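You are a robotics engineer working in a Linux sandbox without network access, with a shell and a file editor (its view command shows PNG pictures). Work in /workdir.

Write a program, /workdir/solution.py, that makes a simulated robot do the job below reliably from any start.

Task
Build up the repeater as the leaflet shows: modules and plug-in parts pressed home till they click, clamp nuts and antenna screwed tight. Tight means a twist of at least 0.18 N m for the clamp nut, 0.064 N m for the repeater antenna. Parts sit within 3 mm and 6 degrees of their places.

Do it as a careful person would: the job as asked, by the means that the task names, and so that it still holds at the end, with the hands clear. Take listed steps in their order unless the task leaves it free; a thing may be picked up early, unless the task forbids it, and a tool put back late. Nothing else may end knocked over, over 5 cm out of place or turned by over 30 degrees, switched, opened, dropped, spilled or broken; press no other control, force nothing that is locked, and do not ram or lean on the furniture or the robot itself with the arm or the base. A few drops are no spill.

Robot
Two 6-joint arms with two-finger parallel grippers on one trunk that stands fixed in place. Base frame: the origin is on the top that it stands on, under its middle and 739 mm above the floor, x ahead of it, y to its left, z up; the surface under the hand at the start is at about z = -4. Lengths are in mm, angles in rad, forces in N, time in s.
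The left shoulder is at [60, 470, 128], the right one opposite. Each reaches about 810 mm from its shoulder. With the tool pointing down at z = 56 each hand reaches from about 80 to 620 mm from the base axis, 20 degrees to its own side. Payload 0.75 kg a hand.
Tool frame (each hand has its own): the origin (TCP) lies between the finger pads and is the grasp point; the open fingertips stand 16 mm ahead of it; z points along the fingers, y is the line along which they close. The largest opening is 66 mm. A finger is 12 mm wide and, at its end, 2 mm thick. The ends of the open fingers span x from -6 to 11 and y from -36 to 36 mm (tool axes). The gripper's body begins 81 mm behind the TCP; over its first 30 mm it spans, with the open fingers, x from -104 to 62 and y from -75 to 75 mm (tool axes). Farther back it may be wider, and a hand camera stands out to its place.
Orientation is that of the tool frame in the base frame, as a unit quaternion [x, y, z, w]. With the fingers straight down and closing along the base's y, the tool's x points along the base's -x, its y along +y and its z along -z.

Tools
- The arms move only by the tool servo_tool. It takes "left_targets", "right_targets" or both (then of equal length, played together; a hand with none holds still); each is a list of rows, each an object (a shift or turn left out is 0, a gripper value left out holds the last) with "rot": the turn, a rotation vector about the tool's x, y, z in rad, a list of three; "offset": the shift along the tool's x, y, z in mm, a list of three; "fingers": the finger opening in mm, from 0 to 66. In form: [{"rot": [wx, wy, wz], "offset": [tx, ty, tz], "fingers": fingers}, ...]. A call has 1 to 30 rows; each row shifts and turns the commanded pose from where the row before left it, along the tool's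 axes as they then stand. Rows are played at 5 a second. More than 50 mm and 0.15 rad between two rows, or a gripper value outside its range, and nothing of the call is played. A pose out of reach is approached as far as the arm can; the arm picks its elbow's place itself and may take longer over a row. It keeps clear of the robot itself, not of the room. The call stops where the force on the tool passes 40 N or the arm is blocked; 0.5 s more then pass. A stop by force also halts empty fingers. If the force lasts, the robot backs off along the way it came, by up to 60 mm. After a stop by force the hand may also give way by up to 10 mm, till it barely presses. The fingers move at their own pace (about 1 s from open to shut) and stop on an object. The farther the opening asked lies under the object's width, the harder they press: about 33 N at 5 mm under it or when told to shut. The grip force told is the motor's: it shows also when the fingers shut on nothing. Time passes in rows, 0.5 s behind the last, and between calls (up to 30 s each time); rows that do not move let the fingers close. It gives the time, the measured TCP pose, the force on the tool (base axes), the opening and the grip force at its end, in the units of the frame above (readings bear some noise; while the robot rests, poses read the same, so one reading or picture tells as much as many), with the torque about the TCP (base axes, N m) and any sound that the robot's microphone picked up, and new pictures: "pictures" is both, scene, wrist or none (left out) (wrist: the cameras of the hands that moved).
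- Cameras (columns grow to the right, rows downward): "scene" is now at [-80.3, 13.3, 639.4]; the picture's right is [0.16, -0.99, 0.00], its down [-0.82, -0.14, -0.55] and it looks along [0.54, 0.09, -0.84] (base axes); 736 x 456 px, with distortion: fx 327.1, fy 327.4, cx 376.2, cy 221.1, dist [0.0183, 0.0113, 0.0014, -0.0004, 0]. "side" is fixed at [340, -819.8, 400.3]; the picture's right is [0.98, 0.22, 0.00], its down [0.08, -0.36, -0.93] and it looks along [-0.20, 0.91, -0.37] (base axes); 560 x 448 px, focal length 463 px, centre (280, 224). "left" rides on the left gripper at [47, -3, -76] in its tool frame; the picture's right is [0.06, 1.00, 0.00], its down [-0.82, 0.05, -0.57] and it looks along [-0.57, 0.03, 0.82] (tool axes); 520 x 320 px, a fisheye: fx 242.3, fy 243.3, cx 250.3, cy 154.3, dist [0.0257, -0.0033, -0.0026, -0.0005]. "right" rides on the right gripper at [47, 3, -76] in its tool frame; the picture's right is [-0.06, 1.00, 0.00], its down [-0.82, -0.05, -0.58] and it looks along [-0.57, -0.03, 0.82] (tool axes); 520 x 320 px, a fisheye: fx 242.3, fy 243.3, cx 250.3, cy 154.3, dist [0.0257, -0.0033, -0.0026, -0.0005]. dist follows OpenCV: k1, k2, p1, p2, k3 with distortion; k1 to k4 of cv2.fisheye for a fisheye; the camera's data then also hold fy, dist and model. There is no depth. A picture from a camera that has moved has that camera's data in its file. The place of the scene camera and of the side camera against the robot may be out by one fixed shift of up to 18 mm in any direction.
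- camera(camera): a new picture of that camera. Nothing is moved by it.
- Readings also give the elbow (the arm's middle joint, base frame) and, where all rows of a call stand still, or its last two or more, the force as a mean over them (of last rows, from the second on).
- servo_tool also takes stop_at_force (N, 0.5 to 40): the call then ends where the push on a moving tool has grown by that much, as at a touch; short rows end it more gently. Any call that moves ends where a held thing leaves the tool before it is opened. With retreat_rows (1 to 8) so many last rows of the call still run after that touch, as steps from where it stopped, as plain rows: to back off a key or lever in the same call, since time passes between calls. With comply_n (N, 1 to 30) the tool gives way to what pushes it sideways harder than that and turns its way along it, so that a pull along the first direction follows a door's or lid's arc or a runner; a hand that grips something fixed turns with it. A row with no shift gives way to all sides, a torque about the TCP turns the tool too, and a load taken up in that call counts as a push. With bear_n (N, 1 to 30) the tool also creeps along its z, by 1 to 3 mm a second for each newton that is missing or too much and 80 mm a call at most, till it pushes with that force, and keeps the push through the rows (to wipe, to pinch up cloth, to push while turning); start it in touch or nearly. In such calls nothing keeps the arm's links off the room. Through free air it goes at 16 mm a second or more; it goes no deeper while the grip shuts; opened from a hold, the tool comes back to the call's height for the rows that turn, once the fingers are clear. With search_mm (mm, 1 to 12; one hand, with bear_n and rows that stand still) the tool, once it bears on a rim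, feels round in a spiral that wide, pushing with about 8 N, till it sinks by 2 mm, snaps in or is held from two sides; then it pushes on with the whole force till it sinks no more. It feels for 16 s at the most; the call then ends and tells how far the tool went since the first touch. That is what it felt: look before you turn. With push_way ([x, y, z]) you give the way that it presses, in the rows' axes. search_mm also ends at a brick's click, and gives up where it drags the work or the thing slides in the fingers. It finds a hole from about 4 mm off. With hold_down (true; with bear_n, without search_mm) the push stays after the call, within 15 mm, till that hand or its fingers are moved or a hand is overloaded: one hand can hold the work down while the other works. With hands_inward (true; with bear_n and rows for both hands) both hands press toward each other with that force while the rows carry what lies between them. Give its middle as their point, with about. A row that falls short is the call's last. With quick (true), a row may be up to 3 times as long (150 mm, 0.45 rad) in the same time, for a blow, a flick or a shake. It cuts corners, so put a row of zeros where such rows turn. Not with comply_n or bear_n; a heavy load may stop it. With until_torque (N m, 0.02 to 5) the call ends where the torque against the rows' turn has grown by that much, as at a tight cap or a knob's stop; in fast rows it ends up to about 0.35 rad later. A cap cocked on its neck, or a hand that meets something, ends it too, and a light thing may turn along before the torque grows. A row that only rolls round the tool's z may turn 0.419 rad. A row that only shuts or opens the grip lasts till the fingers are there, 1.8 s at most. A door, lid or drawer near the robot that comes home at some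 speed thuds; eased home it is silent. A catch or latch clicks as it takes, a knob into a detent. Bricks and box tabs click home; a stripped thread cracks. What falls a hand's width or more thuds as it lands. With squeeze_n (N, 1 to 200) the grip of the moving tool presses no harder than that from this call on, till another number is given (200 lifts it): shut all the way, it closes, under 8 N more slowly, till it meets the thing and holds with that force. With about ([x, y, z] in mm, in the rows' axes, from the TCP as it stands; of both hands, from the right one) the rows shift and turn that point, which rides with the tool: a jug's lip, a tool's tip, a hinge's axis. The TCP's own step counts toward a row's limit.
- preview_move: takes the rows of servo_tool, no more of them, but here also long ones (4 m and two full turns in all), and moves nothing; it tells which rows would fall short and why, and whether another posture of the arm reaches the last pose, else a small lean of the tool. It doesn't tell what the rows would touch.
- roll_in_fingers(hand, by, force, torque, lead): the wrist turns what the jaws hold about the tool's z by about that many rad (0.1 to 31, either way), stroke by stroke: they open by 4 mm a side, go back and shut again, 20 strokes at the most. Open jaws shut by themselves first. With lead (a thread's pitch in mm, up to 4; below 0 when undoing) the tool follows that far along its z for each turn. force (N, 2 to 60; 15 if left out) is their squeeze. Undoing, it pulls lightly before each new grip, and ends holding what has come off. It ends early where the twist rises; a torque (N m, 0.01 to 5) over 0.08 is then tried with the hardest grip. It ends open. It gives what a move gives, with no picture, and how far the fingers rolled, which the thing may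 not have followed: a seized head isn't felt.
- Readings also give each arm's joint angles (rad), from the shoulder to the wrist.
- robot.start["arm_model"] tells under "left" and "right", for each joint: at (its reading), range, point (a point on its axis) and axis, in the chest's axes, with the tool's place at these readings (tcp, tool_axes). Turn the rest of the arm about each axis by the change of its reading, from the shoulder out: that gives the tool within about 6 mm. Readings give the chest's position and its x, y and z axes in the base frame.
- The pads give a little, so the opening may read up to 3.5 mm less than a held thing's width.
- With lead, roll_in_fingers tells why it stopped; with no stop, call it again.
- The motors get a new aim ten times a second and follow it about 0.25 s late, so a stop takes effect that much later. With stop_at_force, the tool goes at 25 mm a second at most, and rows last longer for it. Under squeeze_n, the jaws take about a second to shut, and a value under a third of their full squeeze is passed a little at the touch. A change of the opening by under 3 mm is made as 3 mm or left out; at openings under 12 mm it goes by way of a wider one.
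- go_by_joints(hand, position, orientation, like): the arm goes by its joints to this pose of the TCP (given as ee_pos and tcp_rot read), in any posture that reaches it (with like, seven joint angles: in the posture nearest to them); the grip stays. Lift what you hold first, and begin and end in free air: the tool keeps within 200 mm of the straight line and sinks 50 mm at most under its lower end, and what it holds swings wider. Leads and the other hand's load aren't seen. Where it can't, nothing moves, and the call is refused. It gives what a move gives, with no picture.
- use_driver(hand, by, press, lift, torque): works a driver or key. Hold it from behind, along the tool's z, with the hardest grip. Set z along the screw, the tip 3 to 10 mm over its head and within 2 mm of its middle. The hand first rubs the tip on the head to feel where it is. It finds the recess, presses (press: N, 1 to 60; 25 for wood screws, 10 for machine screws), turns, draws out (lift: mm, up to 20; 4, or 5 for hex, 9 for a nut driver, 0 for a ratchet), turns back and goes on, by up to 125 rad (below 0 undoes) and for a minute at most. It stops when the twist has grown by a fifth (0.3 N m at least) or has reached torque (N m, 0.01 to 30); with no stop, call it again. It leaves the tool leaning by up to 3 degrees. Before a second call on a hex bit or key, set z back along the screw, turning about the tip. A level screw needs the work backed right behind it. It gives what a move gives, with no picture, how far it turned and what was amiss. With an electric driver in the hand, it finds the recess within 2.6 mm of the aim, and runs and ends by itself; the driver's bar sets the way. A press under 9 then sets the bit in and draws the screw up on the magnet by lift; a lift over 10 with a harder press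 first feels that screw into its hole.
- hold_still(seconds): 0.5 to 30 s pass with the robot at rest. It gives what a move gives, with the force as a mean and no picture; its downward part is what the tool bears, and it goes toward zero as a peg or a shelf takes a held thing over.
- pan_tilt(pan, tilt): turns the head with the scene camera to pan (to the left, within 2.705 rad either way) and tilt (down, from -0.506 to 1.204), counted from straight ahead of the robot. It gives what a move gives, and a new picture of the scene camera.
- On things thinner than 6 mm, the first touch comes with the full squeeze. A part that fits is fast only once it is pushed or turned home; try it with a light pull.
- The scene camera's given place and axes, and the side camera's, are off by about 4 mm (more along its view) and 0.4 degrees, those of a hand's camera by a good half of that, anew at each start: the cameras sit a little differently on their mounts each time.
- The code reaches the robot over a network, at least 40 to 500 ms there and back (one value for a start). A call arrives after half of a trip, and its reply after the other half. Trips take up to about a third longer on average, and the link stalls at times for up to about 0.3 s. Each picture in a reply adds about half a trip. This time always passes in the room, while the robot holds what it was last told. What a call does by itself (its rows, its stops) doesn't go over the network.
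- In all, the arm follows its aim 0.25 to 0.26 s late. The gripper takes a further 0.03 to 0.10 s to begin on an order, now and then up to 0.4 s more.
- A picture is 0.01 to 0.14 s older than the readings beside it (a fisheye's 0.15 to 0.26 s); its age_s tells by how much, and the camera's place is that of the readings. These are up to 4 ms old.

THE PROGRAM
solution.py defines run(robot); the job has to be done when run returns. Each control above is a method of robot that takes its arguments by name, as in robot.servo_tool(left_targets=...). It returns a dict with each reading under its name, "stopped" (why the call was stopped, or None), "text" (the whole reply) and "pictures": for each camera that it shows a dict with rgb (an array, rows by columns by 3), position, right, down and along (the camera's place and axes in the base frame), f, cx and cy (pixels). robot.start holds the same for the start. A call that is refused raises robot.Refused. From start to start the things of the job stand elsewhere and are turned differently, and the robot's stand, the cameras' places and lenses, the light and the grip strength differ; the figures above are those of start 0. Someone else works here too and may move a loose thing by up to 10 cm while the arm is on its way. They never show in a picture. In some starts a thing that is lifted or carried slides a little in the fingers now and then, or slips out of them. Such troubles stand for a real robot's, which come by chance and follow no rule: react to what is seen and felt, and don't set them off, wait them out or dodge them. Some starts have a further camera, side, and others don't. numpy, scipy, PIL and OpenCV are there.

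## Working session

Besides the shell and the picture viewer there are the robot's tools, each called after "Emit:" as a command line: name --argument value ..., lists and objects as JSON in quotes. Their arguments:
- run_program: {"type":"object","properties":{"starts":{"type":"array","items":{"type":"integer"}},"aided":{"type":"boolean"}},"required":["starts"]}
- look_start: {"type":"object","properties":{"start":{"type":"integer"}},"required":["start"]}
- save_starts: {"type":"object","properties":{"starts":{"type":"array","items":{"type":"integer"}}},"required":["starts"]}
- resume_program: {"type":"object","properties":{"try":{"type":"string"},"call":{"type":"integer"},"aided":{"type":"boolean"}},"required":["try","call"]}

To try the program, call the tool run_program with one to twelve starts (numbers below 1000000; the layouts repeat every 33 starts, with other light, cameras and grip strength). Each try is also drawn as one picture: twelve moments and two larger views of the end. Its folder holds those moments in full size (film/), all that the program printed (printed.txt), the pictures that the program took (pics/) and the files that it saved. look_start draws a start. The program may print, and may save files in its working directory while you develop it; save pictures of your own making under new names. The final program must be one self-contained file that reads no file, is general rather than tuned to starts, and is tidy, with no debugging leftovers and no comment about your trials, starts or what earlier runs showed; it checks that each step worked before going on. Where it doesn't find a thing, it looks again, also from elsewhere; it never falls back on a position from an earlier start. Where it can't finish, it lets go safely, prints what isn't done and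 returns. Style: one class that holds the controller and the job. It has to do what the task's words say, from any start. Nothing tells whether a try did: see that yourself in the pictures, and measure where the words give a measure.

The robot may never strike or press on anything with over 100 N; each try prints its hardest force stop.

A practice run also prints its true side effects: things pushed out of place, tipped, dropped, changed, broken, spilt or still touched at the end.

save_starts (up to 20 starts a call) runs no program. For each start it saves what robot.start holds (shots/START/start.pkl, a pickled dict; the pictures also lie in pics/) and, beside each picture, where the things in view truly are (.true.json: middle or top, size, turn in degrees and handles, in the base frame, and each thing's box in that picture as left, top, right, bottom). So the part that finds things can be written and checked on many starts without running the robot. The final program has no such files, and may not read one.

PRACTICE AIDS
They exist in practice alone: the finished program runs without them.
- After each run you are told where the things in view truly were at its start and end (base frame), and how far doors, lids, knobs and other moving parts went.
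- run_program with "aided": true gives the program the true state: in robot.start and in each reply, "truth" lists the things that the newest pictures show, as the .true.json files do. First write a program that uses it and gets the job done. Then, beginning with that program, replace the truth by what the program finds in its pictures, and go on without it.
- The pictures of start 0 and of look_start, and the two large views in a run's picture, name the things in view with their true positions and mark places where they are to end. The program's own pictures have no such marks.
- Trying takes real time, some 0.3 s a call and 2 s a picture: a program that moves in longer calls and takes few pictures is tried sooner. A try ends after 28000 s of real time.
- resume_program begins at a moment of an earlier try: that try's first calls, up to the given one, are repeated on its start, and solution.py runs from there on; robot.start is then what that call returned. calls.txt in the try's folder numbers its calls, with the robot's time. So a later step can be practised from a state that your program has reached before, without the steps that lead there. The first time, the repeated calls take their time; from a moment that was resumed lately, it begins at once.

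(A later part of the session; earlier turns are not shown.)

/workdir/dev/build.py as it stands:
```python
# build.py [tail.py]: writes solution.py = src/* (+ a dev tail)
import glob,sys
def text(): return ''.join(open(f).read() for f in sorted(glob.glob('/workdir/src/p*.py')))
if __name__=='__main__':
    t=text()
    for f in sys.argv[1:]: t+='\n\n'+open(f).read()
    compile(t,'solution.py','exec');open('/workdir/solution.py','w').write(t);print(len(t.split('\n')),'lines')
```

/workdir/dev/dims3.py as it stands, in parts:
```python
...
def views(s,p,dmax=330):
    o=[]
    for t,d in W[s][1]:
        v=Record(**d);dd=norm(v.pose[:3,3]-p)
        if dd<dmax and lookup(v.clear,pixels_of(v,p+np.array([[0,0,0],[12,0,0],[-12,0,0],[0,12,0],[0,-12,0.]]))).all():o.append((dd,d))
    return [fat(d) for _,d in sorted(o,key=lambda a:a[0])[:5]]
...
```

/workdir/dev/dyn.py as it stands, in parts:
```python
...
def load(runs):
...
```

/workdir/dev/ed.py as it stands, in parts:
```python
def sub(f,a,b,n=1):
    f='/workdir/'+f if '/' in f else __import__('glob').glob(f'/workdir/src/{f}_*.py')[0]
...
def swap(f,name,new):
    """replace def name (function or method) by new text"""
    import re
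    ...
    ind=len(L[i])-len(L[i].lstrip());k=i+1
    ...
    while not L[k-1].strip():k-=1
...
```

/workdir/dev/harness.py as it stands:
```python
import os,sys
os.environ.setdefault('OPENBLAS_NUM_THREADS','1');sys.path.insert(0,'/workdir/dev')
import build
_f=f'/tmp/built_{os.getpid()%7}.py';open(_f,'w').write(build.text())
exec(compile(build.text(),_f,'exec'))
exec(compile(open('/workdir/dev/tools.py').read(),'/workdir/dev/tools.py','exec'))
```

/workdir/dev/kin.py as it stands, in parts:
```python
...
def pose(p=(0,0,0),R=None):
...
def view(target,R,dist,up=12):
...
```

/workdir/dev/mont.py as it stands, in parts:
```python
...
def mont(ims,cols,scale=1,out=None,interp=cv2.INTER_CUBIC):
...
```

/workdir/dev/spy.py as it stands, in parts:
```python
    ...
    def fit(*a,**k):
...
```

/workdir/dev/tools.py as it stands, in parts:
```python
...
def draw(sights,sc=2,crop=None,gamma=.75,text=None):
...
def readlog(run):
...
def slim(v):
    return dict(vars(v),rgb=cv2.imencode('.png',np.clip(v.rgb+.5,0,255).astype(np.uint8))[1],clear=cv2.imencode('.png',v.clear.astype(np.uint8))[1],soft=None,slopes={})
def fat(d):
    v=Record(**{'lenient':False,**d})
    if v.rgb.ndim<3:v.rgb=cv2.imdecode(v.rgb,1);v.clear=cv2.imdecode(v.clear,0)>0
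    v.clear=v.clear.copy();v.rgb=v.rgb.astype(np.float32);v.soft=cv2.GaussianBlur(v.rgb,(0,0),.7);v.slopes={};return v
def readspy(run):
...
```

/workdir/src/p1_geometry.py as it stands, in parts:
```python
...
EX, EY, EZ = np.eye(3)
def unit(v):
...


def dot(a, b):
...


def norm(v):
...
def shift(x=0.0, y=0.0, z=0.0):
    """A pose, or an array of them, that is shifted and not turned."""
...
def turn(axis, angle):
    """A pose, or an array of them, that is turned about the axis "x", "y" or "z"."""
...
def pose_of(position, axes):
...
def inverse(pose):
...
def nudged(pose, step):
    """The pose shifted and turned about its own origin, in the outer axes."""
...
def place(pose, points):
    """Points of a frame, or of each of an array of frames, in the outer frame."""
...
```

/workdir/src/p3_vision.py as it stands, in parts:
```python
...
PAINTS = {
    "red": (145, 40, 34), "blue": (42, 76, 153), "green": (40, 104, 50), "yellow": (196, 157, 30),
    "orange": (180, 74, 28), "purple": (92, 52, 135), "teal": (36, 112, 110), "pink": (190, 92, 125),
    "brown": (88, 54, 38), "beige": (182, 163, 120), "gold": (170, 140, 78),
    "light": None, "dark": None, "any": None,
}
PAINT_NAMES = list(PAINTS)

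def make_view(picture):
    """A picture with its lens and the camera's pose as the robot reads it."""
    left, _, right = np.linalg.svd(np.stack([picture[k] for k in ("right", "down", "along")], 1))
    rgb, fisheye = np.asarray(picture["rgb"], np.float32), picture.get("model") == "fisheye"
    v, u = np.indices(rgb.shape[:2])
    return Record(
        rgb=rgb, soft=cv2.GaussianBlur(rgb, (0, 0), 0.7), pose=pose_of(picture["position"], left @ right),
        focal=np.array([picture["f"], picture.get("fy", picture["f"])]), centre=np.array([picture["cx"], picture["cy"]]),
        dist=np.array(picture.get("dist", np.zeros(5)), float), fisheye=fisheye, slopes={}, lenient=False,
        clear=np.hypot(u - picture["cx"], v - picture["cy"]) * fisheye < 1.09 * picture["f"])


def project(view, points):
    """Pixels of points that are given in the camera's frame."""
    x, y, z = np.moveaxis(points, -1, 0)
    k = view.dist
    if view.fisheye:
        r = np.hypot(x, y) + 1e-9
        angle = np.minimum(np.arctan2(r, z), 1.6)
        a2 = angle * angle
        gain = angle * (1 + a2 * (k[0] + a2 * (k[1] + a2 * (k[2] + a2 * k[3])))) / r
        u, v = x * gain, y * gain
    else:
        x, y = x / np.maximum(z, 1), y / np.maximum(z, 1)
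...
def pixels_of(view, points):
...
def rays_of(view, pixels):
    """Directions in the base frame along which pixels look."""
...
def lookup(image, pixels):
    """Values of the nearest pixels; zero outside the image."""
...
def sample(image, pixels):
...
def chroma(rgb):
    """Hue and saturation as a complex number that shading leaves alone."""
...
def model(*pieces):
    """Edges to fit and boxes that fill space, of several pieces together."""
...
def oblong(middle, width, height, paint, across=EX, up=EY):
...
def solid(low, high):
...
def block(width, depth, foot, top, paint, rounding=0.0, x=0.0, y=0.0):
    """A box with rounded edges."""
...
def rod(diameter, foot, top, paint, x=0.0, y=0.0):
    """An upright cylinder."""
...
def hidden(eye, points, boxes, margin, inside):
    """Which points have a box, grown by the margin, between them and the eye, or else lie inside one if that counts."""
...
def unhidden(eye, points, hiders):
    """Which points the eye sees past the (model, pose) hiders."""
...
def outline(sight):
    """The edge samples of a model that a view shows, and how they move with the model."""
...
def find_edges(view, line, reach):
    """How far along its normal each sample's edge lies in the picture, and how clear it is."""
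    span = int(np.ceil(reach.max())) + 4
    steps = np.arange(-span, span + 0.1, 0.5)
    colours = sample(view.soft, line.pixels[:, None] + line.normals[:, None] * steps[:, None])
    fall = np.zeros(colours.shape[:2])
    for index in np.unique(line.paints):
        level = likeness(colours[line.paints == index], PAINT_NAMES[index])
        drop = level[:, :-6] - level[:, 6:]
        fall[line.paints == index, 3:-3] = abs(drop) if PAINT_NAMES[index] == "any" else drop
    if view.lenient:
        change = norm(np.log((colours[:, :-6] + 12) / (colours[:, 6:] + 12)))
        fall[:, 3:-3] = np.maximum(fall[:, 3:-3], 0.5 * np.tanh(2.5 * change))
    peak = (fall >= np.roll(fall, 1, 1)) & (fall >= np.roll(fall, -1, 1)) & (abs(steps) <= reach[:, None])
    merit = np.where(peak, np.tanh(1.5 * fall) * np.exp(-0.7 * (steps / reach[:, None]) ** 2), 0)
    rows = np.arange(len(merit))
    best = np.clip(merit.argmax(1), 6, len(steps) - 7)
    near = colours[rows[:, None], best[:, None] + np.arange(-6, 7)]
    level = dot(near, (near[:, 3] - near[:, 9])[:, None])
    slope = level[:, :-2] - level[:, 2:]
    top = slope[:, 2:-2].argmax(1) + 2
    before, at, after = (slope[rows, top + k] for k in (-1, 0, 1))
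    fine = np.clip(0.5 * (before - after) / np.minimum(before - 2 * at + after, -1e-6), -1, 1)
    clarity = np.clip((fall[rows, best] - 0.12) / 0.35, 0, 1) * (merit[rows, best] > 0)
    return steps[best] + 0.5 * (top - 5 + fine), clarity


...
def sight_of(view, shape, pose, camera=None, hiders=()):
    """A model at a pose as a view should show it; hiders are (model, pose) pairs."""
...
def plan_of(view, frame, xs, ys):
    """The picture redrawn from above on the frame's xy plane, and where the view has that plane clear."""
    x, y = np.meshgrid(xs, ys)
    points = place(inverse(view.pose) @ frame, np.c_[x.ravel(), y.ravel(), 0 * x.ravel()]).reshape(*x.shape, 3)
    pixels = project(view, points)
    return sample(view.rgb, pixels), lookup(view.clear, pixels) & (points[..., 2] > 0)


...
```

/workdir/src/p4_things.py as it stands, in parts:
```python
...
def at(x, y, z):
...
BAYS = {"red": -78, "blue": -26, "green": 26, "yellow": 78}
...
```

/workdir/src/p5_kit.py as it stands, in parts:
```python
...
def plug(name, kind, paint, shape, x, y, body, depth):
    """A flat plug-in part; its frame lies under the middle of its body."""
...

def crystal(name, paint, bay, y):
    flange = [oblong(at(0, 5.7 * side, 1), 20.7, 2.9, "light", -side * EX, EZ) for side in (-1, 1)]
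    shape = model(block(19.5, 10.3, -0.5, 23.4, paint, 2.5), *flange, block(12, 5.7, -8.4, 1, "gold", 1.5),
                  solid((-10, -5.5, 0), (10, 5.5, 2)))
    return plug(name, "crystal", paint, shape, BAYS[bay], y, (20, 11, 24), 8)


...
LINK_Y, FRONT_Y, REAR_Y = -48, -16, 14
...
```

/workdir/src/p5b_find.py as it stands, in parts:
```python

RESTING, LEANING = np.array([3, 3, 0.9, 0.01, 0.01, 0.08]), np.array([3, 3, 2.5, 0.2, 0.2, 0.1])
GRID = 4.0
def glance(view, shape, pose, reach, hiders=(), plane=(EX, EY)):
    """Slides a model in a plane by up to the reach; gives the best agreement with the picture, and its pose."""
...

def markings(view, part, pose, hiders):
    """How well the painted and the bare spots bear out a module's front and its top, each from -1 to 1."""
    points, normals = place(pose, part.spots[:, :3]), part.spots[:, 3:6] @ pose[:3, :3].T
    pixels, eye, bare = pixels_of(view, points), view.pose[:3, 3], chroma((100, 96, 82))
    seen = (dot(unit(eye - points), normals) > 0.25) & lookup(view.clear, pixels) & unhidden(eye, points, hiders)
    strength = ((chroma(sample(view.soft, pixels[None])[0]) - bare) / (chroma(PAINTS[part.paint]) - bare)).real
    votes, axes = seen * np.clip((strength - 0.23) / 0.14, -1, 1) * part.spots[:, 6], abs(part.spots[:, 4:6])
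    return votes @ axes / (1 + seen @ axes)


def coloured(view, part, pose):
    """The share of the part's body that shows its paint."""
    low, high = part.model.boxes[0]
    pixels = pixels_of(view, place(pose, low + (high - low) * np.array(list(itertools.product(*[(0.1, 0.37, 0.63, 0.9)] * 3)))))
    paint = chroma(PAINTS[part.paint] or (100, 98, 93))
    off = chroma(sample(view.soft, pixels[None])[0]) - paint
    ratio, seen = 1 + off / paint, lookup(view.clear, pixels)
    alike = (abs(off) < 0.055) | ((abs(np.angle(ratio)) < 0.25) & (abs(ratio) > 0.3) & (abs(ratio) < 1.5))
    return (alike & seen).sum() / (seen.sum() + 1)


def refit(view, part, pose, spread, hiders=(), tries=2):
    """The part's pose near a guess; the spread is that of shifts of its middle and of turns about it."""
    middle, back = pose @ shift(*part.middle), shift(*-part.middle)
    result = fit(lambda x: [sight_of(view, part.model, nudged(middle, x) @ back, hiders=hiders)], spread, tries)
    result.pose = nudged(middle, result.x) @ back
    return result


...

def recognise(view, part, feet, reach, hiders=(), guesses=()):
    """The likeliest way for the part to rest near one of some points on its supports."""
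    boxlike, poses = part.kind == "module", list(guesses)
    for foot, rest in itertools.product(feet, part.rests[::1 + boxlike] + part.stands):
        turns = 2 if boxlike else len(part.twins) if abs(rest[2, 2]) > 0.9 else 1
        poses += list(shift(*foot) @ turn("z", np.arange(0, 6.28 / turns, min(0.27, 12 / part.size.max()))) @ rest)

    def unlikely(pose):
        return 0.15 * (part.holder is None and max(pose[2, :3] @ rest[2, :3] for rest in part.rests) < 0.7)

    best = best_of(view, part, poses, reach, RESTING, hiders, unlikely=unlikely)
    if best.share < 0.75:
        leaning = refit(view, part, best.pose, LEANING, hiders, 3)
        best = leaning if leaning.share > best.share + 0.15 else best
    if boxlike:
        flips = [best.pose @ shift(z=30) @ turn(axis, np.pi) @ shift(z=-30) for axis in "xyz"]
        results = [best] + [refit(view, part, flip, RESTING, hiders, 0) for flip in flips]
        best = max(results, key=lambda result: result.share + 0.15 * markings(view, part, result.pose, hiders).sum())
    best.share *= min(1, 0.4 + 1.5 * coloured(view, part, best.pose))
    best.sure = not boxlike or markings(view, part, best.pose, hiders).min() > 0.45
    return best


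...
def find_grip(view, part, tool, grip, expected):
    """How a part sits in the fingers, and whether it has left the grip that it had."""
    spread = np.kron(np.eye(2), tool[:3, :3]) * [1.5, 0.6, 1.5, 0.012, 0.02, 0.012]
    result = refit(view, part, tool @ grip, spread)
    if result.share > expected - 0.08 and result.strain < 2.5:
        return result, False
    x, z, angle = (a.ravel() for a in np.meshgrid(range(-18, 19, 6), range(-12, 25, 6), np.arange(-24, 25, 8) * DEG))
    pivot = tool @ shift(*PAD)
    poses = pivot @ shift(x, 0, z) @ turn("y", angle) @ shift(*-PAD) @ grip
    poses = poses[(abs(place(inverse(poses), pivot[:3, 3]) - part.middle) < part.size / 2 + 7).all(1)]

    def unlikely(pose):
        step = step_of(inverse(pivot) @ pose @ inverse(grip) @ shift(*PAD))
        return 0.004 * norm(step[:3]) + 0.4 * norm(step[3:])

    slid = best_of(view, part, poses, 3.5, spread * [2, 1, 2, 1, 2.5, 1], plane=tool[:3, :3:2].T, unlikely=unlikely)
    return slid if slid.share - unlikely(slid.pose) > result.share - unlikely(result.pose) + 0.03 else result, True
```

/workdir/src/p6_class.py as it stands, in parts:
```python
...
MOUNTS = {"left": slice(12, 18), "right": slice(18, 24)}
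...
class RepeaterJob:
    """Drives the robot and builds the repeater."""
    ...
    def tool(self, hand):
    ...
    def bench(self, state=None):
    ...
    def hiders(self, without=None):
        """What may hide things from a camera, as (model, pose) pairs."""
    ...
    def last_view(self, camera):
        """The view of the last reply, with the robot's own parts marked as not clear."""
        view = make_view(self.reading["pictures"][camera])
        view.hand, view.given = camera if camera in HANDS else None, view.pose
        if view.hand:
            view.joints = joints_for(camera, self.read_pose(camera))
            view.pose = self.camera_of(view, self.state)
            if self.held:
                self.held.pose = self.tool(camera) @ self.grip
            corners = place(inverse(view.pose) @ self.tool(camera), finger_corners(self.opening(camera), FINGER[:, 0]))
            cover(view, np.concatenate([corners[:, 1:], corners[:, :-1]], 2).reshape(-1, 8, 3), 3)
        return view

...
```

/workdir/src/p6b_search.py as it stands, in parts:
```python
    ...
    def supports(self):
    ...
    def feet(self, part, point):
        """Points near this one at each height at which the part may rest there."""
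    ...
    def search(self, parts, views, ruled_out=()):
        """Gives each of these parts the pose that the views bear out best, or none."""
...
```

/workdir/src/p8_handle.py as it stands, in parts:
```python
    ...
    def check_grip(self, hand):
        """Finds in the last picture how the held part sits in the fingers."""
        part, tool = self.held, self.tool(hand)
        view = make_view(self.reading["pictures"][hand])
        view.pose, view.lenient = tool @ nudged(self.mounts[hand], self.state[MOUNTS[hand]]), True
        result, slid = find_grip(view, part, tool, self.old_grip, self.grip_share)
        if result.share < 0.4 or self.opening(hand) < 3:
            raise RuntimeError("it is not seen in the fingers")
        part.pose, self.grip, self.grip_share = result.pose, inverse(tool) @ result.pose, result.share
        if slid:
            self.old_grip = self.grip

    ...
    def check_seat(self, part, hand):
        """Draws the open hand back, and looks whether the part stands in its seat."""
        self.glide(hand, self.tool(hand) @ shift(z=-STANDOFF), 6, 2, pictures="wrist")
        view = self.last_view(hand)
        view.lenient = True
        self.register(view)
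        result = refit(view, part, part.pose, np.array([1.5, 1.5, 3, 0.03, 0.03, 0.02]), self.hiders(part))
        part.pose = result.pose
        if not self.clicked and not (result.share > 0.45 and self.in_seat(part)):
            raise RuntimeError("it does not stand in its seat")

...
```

```bash
cd /workdir/dev && python - <<'EOF'
from ed import *
swap('p3','make_view','''
def make_view(picture):
    """A picture with its lens and the camera's pose as the robot reads it."""
    left, _, right = np.linalg.svd(np.stack([picture[k] for k in ("right", "down", "along")], 1))
    rgb, fisheye = np.asarray(picture["rgb"], np.float32), picture.get("model") == "fisheye"
    v, u = np.indices(rgb.shape[:2])
    return balanced(Record(
        rgb=rgb, pose=pose_of(picture["position"], left @ right),
        focal=np.array([picture["f"], picture.get("fy", picture["f"])]), centre=np.array([picture["cx"], picture["cy"]]),
        dist=np.array(picture.get("dist", np.zeros(5)), float), fisheye=fisheye, slopes={}, lenient=False,
        clear=np.hypot(u - picture["cx"], v - picture["cy"]) * fisheye < 1.09 * picture["f"]))


def balanced(view):
    """Takes the colour cast out of a view, by the grey things on the bench."""
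    pixels = np.argwhere(view.clear[::6, ::6])[:, ::-1] * 6
    colours = view.rgb[pixels[:, 1], pixels[:, 0]]
    colours = colours[(rays_of(view, pixels)[:, 2] < -0.5) & (abs(chroma(colours)) < 0.11)
                      & (colours.min(1) > 65) & (colours.max(1) < 250)]
    cast = np.median(colours / colours.mean(1, keepdims=True), 0) if len(colours) > 40 else 1
    view.rgb = cv2.GaussianBlur(view.rgb / cast, (0, 0), 0.7)
    return view
''')
import re,glob
for f in glob.glob('/workdir/src/*.py'):
    t=open(f).read();open(f,'w').write(t.replace('view.soft','view.rgb'))
sub('dev/tools.py',"clear=cv2.imencode('.png',v.clear.astype(np.uint8))[1],soft=None,slopes={})","clear=cv2.imencode('.png',v.clear.astype(np.uint8))[1],slopes={})")
sub('dev/tools.py',"v.soft=cv2.GaussianBlur(v.rgb,(0,0),.7);v.slopes={};return v","v.slopes={};return balanced(v) if vars(v).pop('soft',1) is None else v")
EOF
cat > bench.py <<'EOF'
from harness import *
import re,glob
def job_of(d):
    j=RepeaterJob(Record(start=None));j.state=d['state']
    for p,(T,s) in zip(j.parts,d['parts']):p.pose,p.seated=T,s
    return j
def truths(run):
    f=f'/tmp/tr_{run}.pkl'
    if not os.path.exists(f):pickle.dump([r.get('truth') for _,_,r in readlog(run) if 'refused' not in r],open(f,'wb'))
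    return pickle.load(open(f,'rb'))
def true_at(TR,n,name,back=1):
    w=name.split();out={}
    for T in TR[max(n+1-back,0):n+1]:
        for t in T or []:
            if w[-1] in t['name'] and (w[0] in t['name'] or w[-1]=='fuse'):out[tuple(t['centre'])]=t
    return list(out.values())
def runs(pat):return sorted(os.path.basename(f) for p in pat.split(',') for f in glob.glob(f'/workdir/runs/{p}*'))
EOF
cat > t20.py <<'EOF'
from bench import *
S={}
for run in runs('017,018'):
    for tag,n,d in readspy(run):
        if tag in('rec','pick'):
            j=job_of(d);p=[p for p in j.parts if p.name==d['name']][0];v=fat(d['view']);r=refit(v,p,d['out'],RESTING*.01,j.hiders(p),0)
            if r.share<.7:continue
            l=outline(sight_of(v,p.model,r.pose,hiders=j.hiders(p)))
            for k in np.unique(l.paints):
                m=l.paints==k;c=sample(v.rgb,(l.pixels-3.5*l.normals)[m][None])[0]
                S.setdefault(PAINT_NAMES[k] if PAINTS[PAINT_NAMES[k]] else (PAINT_NAMES[k],p.kind),[]).append(np.median(c,0))
for k,c in S.items():
    c=np.array(c);ch=chroma(c);m=chroma(np.median(c,0));print(k,len(c),np.median(c,0).round(),PAINTS.get(k),'abs',np.percentile(abs(ch),[2,50,98]).round(3),'ang',np.percentile(np.angle(ch/m),[2,98]))
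EOF
python t20.py
```

```text
red 59 [125.  42.  36.] (145, 40, 34) abs [0.27 0.37 0.42] ang [-0.04  0.02]
('light', 'module') 176 [169. 163. 155.] None abs [0.01 0.03 0.07] ang [-0.52  0.32]
('dark', 'module') 60 [28. 24. 22.] None abs [0.11 0.28 0.46] ang [-2.55  2.1 ]
blue 48 [ 46.  66. 121.] (42, 76, 153) abs [0.14 0.26 0.29] ang [-0.05  0.06]
green 49 [42. 85. 47.] (40, 104, 50) abs [0.12 0.21 0.22] ang [-0.12  0.09]
yellow 49 [176. 142.  33.] (196, 157, 30) abs [0.28 0.34 0.37] ang [-0.04  0.02]
('light', 'bar') 19 [190. 181. 173.] None abs [0.01 0.03 0.04] ang [-2.59  0.14]
('dark', 'bar') 19 [57. 56. 51.] None abs [0.   0.02 0.06] ang [-1.49  1.71]
('dark', 'nut') 34 [3. 2. 1.] None abs [0.01 0.04 0.1 ] ang [-0.27  2.26]
('any', 'nut') 34 [147. 135. 120.] None abs [0.02 0.05 0.07] ang [-0.19  0.08]
orange 16 [174.  80.  36.] (180, 74, 28) abs [0.29 0.4  0.43] ang [-0.05  0.03]
gold 112 [176. 151. 110.] (170, 140, 78) abs [0.03 0.13 0.2 ] ang [-1.08  0.72]
('light', 'link') 15 [201. 192. 185.] None abs [0.01 0.03 0.03] ang [-0.08  0.12]
('dark', 'link') 14 [42. 40. 37.] None abs [0.01 0.03 0.06] ang [-0.29  0.25]
beige 33 [182. 164. 123.] (182, 163, 120) abs [0.07 0.11 0.12] ang [-0.07  0.05]
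('light', 'fuse') 33 [170. 156. 144.] None abs [0.01 0.06 0.08] ang [-1.17  0.28]
teal 17 [ 42. 113. 112.] (36, 112, 110) abs [0.14 0.22 0.27] ang [-0.03  0.02]
('light', 'crystal') 70 [158. 145. 134.] None abs [0.01 0.04 0.08] ang [-2.21  0.62]
purple 16 [ 79.  49. 112.] (92, 52, 135) abs [0.14 0.2  0.23] ang [-0.02  0.04]
brown 18 [76. 50. 37.] (88, 54, 38) abs [0.14 0.2  0.22] ang [-0.05  0.02]
pink 19 [185.  93. 120.] (190, 92, 125) abs [0.18 0.19 0.2 ] ang [-0.02  0.05]
('dark', 'knob') 14 [41. 39. 35.] None abs [0.02 0.03 0.04] ang [-0.17  0.11]
('dark', 'antenna') 15 [29. 28. 25.] None abs [0.01 0.03 0.04] ang [-0.32  0.52]
```

```bash
cd /workdir/dev && python - <<'EOF'
from ed import *
sub('p3','''    "red": (145, 40, 34), "blue": (42, 76, 153), "green": (40, 104, 50), "yellow": (196, 157, 30),
    "orange": (180, 74, 28), "purple": (92, 52, 135), "teal": (36, 112, 110), "pink": (190, 92, 125),
    "brown": (88, 54, 38), "beige": (182, 163, 120), "gold": (170, 140, 78),
''','''    "red": (128, 42, 36), "blue": (45, 67, 124), "green": (42, 87, 47), "yellow": (176, 142, 33),
    "orange": (174, 80, 36), "purple": (79, 49, 112), "teal": (42, 113, 112), "pink": (185, 93, 120),
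    "brown": (76, 50, 37), "beige": (182, 164, 123), "gold": (176, 150, 102),
''')
swap('p5b','coloured','''
def coloured(view, part, pose, hiders):
    """The share of the part's outline that has its paint on the inside, and the share that is not hidden."""
    line, whole = (outline(sight_of(view, part.model, pose, hiders=some)) for some in (hiders, ()))
    own = np.isin(line.paints, [PAINT_NAMES.index(part.paint), PAINT_NAMES.index("any")])
    if not own.any():
        return 0.0, 0.0
    inset = np.clip(2.5 * norm(line.flow[own, :1, :3]), 1.5, 4)
    found = chroma(sample(view.rgb, (line.pixels[own] - inset * line.normals[own])[None])[0])
    ratio = found / chroma(PAINTS[part.paint] or (1, 0, 0))
    alike = (abs(np.angle(ratio)) < 0.2) & (abs(abs(ratio) - 0.9) < 0.55) if PAINTS[part.paint] else abs(found) < 0.085
    return alike.mean(), line.weights.sum() / whole.weights.sum()
''')
sub('p5b','''    best.share *= min(1, 0.4 + 1.5 * coloured(view, part, best.pose))
''','''    best.share *= min(1, 0.3 + 1.4 * coloured(view, part, best.pose, hiders)[0])
''')
sub('p5b','chroma((100, 96, 82))','chroma((100, 96, 88))')
EOF
cat > t21.py <<'EOF'
from bench import *
S={}
for run in runs('017,018'):
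    for tag,n,d in readspy(run):
        if tag in('rec',) and re.search('link|fuse|pink',d['name']):
            j=job_of(d);p=[p for p in j.parts if p.name==d['name']][0];v=fat(d['view']);r=refit(v,p,d['out'],RESTING*.3,j.hiders(p),0)
            if r.share<.8:continue
            s=np.sign(r.pose[2,1]);F=r.pose@turn('z',np.pi*(s>0))@shift(0,-p.size[1]/2,0)@turn('x',np.pi/2)
            S.setdefault(p.paint,[]).append(plan_of(v,F,np.arange(-25,25,.125),np.arange(28,-14,-.125))[0])
ims=[]
for k,c in S.items():
    im=np.uint8(np.clip(np.mean(c,0),0,255))[...,::-1].copy()
    for x in range(-25,25,5):
        for z in range(-10,28,5):im[(28-z)*8-1:(28-z)*8+1,(x+25)*8-1:(x+25)*8+1]=(255,255,0)
    ims.append(im)
mont(ims,3,1,'/workdir/v/a.png')
EOF
python t21.py
```

```text
(no output)
```

View /workdir/v/a.png

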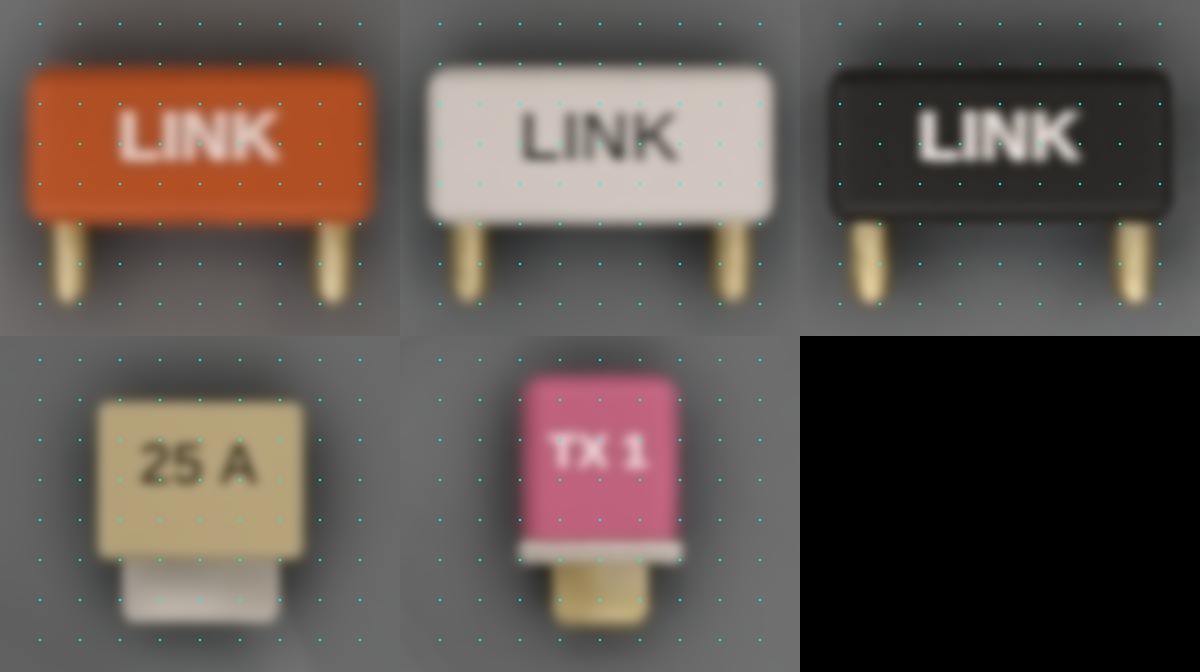

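```bash
cd /workdir/dev && python - <<'EOF'
from ed import *
swap('p5','link','''
def on_faces(thickness, z, width, height, paint):
    """Print or trim on both faces of a flat part."""
    return [oblong(at(0, side * thickness / 2, z), width, height, paint, -side * EX, EZ) for side in (-1, 1)]


def link(name, paint, x):
    shape = model(block(43.8, 11.7, 0, 19.8, paint, 2.3), *(rod(4.2, -9.7, 0, "gold", x) for x in (-17, 17)),
                  *on_faces(12.1, 11, 20, 6.4, "dark" if paint == "light" else "light"))
    return plug(name, "link", paint, shape, x, LINK_Y, (44, 12, 20), 10)
''')
swap('p5','crystal','''
def crystal(name, paint, bay, y):
    shape = model(block(19.5, 10.3, -0.5, 23.4, paint, 2.5), *on_faces(11.4, 1, 20.7, 2.9, "light"),
                  block(12, 5.7, -8.4, 1, "gold", 1.5), solid((-10, -5.5, 0), (10, 5.5, 2)))
    return plug(name, "crystal", paint, shape, BAYS[bay], y, (20, 11, 24), 8)
''')
EOF
cat > bA.py <<'EOF'
# bA.py RUNPAT [regex]: re-run inspect's recognise
from bench import *
S={};t0=time.time()
for run in runs(sys.argv[1]):
    TR=truths(run)
    for tag,n,d in readspy(run):
        if tag=='rec' and re.search((sys.argv+[''])[2],d['name']):
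            j=job_of(d);p=[p for p in j.parts if p.name==d['name']][0];v=fat(d['view'])
            r=recognise(v,p,d['feet'],d['reach'],j.hiders(p),d['guesses']);c=place(r.pose,p.middle)
            e=min([norm(c-t['centre']) for t in true_at(TR,n,p.name)]+[99 if p.kind not in('nut','antenna') else 0])
            col,vis=coloured(v,p,r.pose,j.hiders(p))
            if e>14 or r.share<.7:print(f'{run[9:]}#{n} {p.name} {r.share:.2f} err {e:.0f} col {col:.2f} vis {vis:.2f}',r.pose[2,:3].round(1))
            if e<=14:S.setdefault(p.kind+p.paint*(p.kind=='link'),[]).append(r.share)
for k,s in S.items():print(k,len(s),np.percentile(s,[0,10,50]),end='; ')
print(time.time()-t0)
EOF
python bA.py 017,018
```

```text
100#20 power module 0.99 err 17 col 1.00 vis 1.00 [ 1. -0. -0.]
100#21 power module 0.92 err 18 col 0.95 vis 1.00 [ 1. -0. -0.]
100#94 control module 0.43 err 32 col 0.52 vis 1.00 [-1. -0. -0.]
100#95 control module 0.97 err 19 col 1.00 vis 1.00 [ 1.  0. -0.]
100#96 control module 0.95 err 19 col 1.00 vis 1.00 [ 1.  0. -0.]
100#133 transmitter module 0.99 err 16 col 1.00 vis 1.00 [-1.  0. -0.]
100#134 transmitter module 0.89 err 16 col 0.96 vis 1.00 [ 1. -0. -0.]
100#136 transmitter module 0.98 err 15 col 1.00 vis 1.00 [ 1.  0. -0.]
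100#137 transmitter module 0.64 err 16 col 0.74 vis 1.00 [ 1. -0. -0.]
100#145 transmitter module 0.99 err 16 col 1.00 vis 1.00 [-1. -0. -0.]
100#146 transmitter module 0.92 err 16 col 0.93 vis 1.00 [ 1.  0. -0.]
100#148 transmitter module 0.98 err 16 col 1.00 vis 1.00 [-1.  0. -0.]
100#149 transmitter module 0.65 err 17 col 0.73 vis 1.00 [ 1. -0. -0.]
100#157 transmitter module 0.99 err 16 col 1.00 vis 1.00 [-1. -0. -0.]
100#158 transmitter module 0.94 err 16 col 0.94 vis 1.00 [ 1.  0. -0.]
100#160 transmitter module 0.98 err 16 col 1.00 vis 1.00 [-1. -0. -0.]
100#161 transmitter module 0.66 err 17 col 0.73 vis 1.00 [ 1. -0. -0.]
101#22 power module 0.05 err 81 col 0.17 vis 0.95 [ 0.  0. -1.]
101#23 power module 0.21 err 99 col 0.52 vis 1.00 [-0. -0.  1.]
101#126 receiver module 0.43 err 13 col 0.71 vis 0.87 [-1. -0. -0.]
107#305 right clamp nut 0.30 err 0 col 1.00 vis 0.90 [-0.  0.  1.]
107#659 pink crystal 0.61 err 6 col 0.62 vis 1.00 [-0. -1. -0.]
108#294 right clamp nut 0.70 err 0 col 1.00 vis 1.00 [0. 0. 1.]
99#191 clamp bar 0.23 err 82 col 0.67 vis 1.00 [-0. -0.  1.]
136#38 orange link 0.88 err 18 col 1.00 vis 1.00 [ 0. -1. -0.]
136#40 black link 0.20 err 99 col 1.00 vis 0.78 [-0. -1.  0.]
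136#43 black link 0.22 err 98 col 1.00 vis 1.00 [ 0. -1.  0.]
136#62 black link 0.63 err 23 col 1.00 vis 0.85 [-0. -1. -0.]
136#69 teal crystal 0.90 err 18 col 1.00 vis 1.00 [-0. -1.  0.]
136#70 purple crystal 0.88 err 18 col 1.00 vis 1.00 [-0. -1.  0.]
136#74 squelch knob 0.87 err 18 col 1.00 vis 1.00 [0. 0. 1.]
136#81 plan key 0.93 err 15 col 1.00 vis 1.00 [ 0. -0.  1.]
139#48 rear fuse 0.03 err 37 col 0.00 vis 1.00 [-0. -1. -0.]
140#32 transmitter module 0.10 err 55 col 0.42 vis 1.00 [-0.  0. -1.]
140#33 transmitter module 0.07 err 93 col 0.33 vis 1.00 [ 0. -0. -1.]
140#63 rear fuse 0.64 err 8 col 1.00 vis 1.00 [-0. -1.  0.]
142#39 black link 0.38 err 18 col 0.79 vis 0.61 [-0. -1.  0.]
157#56 white link 0.64 err 99 col 0.56 vis 1.00 [-0. -0.  1.]
157#61 rear fuse 0.00 err 47 col 0.00 vis 1.00 [ 0. -1.  0.]
157#66 rear fuse 0.67 err 2 col 1.00 vis 1.00 [ 0. -1. -0.]
157#70 front fuse 0.60 err 3 col 1.00 vis 1.00 [ 0. -1. -0.]
157#74 teal crystal 0.85 err 16 col 1.00 vis 0.21 [-0. -1. -0.]
157#75 purple crystal 0.62 err 8 col 1.00 vis 0.79 [ 0. -1.  0.]
160#28 control module 0.04 err 88 col 0.27 vis 1.00 [ 0. -0. -1.]
160#30 control module 0.14 err 97 col 0.38 vis 1.00 [-1.  0.  0.]
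160#60 black link 0.59 err 3 col 1.00 vis 1.00 [-0. -1. -0.]
160#77 squelch knob 0.39 err 99 col 0.96 vis 0.59 [-0. -1.  0.]
160#81 squelch knob 0.04 err 99 col 1.00 vis 0.70 [ 0. -1.  0.]
160#98 squelch knob 0.56 err 99 col 1.00 vis 0.56 [ 0. -1. -0.]
module 133 [0.43 0.87 0.94]; bar 15 [0.95 0.96 0.97]; nut 27 [0.3  0.81 0.92]; linkorange 11 [0.83 0.88 0.89]; linklight 11 [0.84 0.84 0.86]; linkdark 10 [0.59 0.72 0.85]; fuse 26 [0.6  0.72 0.89]; crystal 49 [0.61 0.76 0.86]; knob 10 [0.82 0.83 0.87]; key 13 [0.71 0.75 0.93]; antenna 12 [0.8  0.81 0.84]; 343.2701208591461
```

```bash
cd /workdir/dev && sed -i 's/e>14/e>25/;s/e<=14/e<=25/' bA.py && cat > bV.py <<'EOF'
# bV.py cols size RUN:n,n : re-run recognise and draw
from bench import *
ims=[]
for a in sys.argv[3:]:
    run,ns=a.split(':');run=runs('*'+run)[-1] if '_' not in run else run
    for tag,n,d in readspy(run):
        if tag=='rec' and str(n) in ns.split(','):
            j=job_of(d);p=[p for p in j.parts if p.name==d['name']][0];v=fat(d['view'])
            r=recognise(v,p,d['feet'],d['reach'],j.hiders(p),d['guesses'])
            ims.append(draw([sight_of(v,p.model,r.pose,hiders=j.hiders(p))],3 if p.size.max()<60 else 1.5,int(sys.argv[2]),text=f'{run[9:]}#{n} {r.share:.2f} {place(inverse(j.bench())@r.pose,p.middle).round()}'))
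mont(ims,int(sys.argv[1]),1,'/workdir/v/a.png')
EOF
python bV.py 5 310 136:62 160:60,98 140:63 157:56,66,70,75 017_start101:126 017_start107:659
```

```text
(no output)
```

View /workdir/v/a.png

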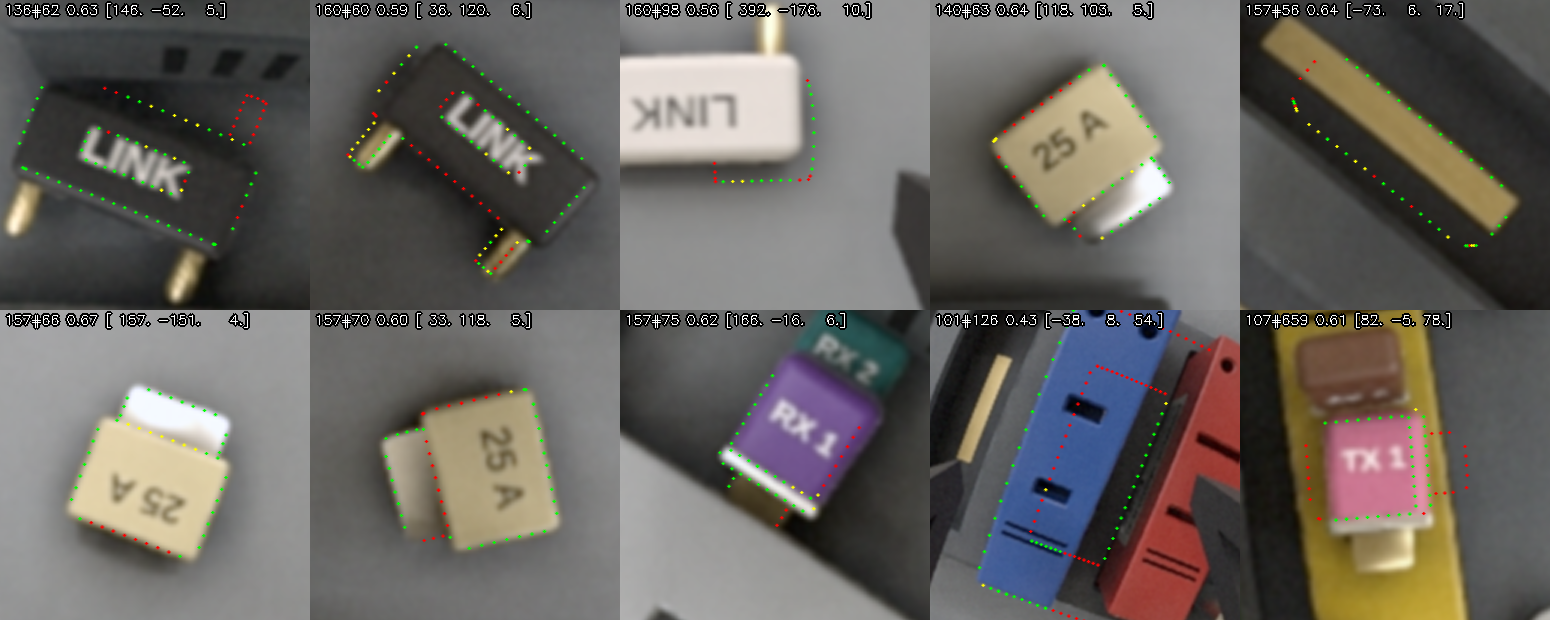

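```bash
cd /workdir/dev && python - <<'EOF'
from ed import *
# partial credit for edges of another colour
sub('p3','slopes={}, lenient=False,','slopes={}, leniency=0.3,')
sub('p3','''    if view.lenient:
        change = norm(np.log((colours[:, :-6] + 12) / (colours[:, 6:] + 12)))
        fall[:, 3:-3] = np.maximum(fall[:, 3:-3], 0.5 * np.tanh(2.5 * change))
''','''    change = norm(np.log((colours[:, :-6] + 12) / (colours[:, 6:] + 12)))
    fall[:, 3:-3] = np.maximum(fall[:, 3:-3], view.leniency * np.tanh(2.5 * change))
''')
sub('p8','view.pose, view.lenient = tool @ nudged(self.mounts[hand], self.state[MOUNTS[hand]]), True','view.pose, view.leniency = tool @ nudged(self.mounts[hand], self.state[MOUNTS[hand]]), 0.5')
sub('p8','view.lenient = True','view.leniency = 0.5')
sub('dev/tools.py',"v=Record(**{'lenient':False,**d})","v=Record(**{'leniency':.5 if d.get('lenient') else .3,**d})")
swap('p5b','refit','''
def refit(views, part, pose, spread, hiders=(), tries=2):
    """The part's pose near a guess; the spread is that of shifts of its middle and of turns about it."""
    middle, back = pose @ shift(*part.middle), shift(*-part.middle)

    def sights_at(x):
        errors = shift(*np.r_[x[6:], 0, 0, 0].reshape(-1, 3).T)
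        return [sight_of(view, part.model, nudged(middle, x) @ back, error @ view.pose, hiders)
                for view, error in zip(views, errors)]

    root = np.eye(3 + 3 * len(views))
    root[:6, :6] = np.diag(spread) if np.ndim(spread) == 1 else spread
    result = fit(sights_at, root, tries)
    result.pose = nudged(middle, result.x) @ back
    return result
''')
swap('p5b','best_of','''
def best_of(views, part, poses, reach, spread, hiders=(), plane=(EX, EY), unlikely=lambda pose: 0):
    """Fits from the few poses that look likeliest at a glance at the last view, the best first."""
    guesses = sorted((glance(views[-1], part.model, pose, reach, hiders, plane) for pose in poses),
                     key=lambda guess: unlikely(guess[1]) - guess[0])
    return sorted((refit(views, part, pose, spread, hiders, 0) for _, pose in guesses[:3 + len(poses) // 15]),
                  key=lambda result: unlikely(result.pose) - result.share)
''')
swap('p5b','coloured','''
def credit(view, part, pose, hiders):
    """How far a fit is to be believed: less where the paint within its outline is wrong or much is hidden."""
    line, whole = (outline(sight_of(view, part.model, pose, hiders=some)) for some in (hiders, ()))
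    own = np.isin(line.paints, [PAINT_NAMES.index(part.paint), PAINT_NAMES.index("any")])
    if not own.any():
        return 0.0
    inset = np.clip(2.5 * norm(line.flow[own, :1, :3]), 1.5, 4)
    found = chroma(sample(view.rgb, (line.pixels[own] - inset * line.normals[own])[None])[0])
    ratio, shown = found / chroma(PAINTS[part.paint] or (1, 0, 0)), line.weights.sum() / whole.weights.sum()
    if PAINTS[part.paint] is None:
        return min(1, 0.3 + np.mean(abs(found) < 0.085), 0.2 + shown)
    return min(1, 0.3 + 1.4 * np.mean((abs(np.angle(ratio)) < 0.2) & (abs(abs(ratio) - 0.9) < 0.55)), 0.7 + 0.5 * shown)
''')
swap('p5b','recognise','''
def recognise(views, part, feet, reach, hiders=(), guesses=()):
    """The likeliest way for the part to rest near one of some points on its supports."""
    boxlike, poses = part.kind == "module", list(guesses)
    step = np.clip(0.045 * norm(views[-1].pose[:3, 3] - feet[0]) / part.size.max(), 0.05, 0.3)
    for foot, rest in itertools.product(feet, part.rests[::1 + boxlike] + part.stands):
        turns = 2 if boxlike else len(part.twins) if abs(rest[2, 2]) > 0.9 else 1
        poses += list(shift(*foot) @ turn("z", np.arange(0, 6.28 / turns, step)) @ rest)

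    def unlikely(pose):
        return 0.15 * (part.holder is None and max(pose[2, :3] @ rest[2, :3] for rest in part.rests) < 0.7)

    results = best_of(views, part, poses, reach, RESTING, hiders, unlikely=unlikely)
    best = max(results[0], refit(views, part, results[0].pose, RESTING, hiders), key=lambda result: result.share)
    if 0.4 < best.share < 0.8:
        leaning = max((refit(views, part, pose, LEANING, hiders, 3) for pose in (*guesses, best.pose)),
                      key=lambda result: result.share)
        best = leaning if leaning.share > best.share + 0.12 else best
    best.sure = True
    if boxlike:
        flips = [best.pose @ shift(z=30) @ turn(axis, np.pi) @ shift(z=-30) for axis in "xyz"]
        results = [best] + [refit(views, part, flip, RESTING, hiders, 0) for flip in flips]
        best = max(results, key=lambda result: result.share + 0.15 * markings(views, part, result.pose, hiders).sum())
        best.sure = markings(views, part, best.pose, hiders).min() > 0.45
    best.share *= max(credit(view, part, best.pose, hiders) for view in views)
    return best
''')
swap('p5b','markings','''
def markings(views, part, pose, hiders):
    """How well the painted and the bare spots bear out a module's front and its top, each from -1 to 1."""
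    points, normals = place(pose, part.spots[:, :3]), part.spots[:, 3:6] @ pose[:3, :3].T
    votes, counts, bare, axes = 0, 1, chroma((100, 96, 88)), abs(part.spots[:, 4:6])
    for view in views:
        pixels, eye = pixels_of(view, points), view.pose[:3, 3]
        seen = (dot(unit(eye - points), normals) > 0.25) & lookup(view.clear, pixels) & unhidden(eye, points, hiders)
        strength = ((chroma(sample(view.rgb, pixels[None])[0]) - bare) / (chroma(PAINTS[part.paint]) - bare)).real
        votes += seen * np.clip((strength - 0.23) / 0.14, -1, 1) * part.spots[:, 6] @ axes
        counts += seen @ axes
    return votes / counts
''')
sub('p5b','np.array([3, 3, 2.5, 0.2, 0.2, 0.1])','np.array([3, 3, 5, 0.2, 0.2, 0.1])')
sub('p5b','result = refit(view, part, tool @ grip, spread)','result = refit([view], part, tool @ grip, spread)')
sub('p5b','slid = best_of(view, part, poses, 3.5, spread * [2, 1, 2, 1, 2.5, 1], plane=tool[:3, :3:2].T, unlikely=unlikely)','slid = best_of([view], part, poses, 3.5, spread * [2, 1, 2, 1, 2.5, 1], plane=tool[:3, :3:2].T, unlikely=unlikely)[0]')
sub('p6b','refit(view,','refit([view],',0);sub('p8','refit(view,','refit([view],',0);sub('p6b','recognise(view,','recognise([view],',0)
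sub('dev/bA.py','recognise(v,','recognise([v],');sub('dev/bV.py','recognise(v,','recognise([v],')
sub('dev/bA.py','col,vis=coloured(v,p,r.pose,j.hiders(p))','col=credit(v,p,r.pose,j.hiders(p))');sub('dev/bA.py',' vis {vis:.2f}','')
EOF
time python bV.py 5 310 136:62 160:60,98 140:63 157:56,66,70,75 017_start101:126 017_start107:659
```

```text
real	0m12.590s
user	0m12.205s
sys	0m0.356s
```

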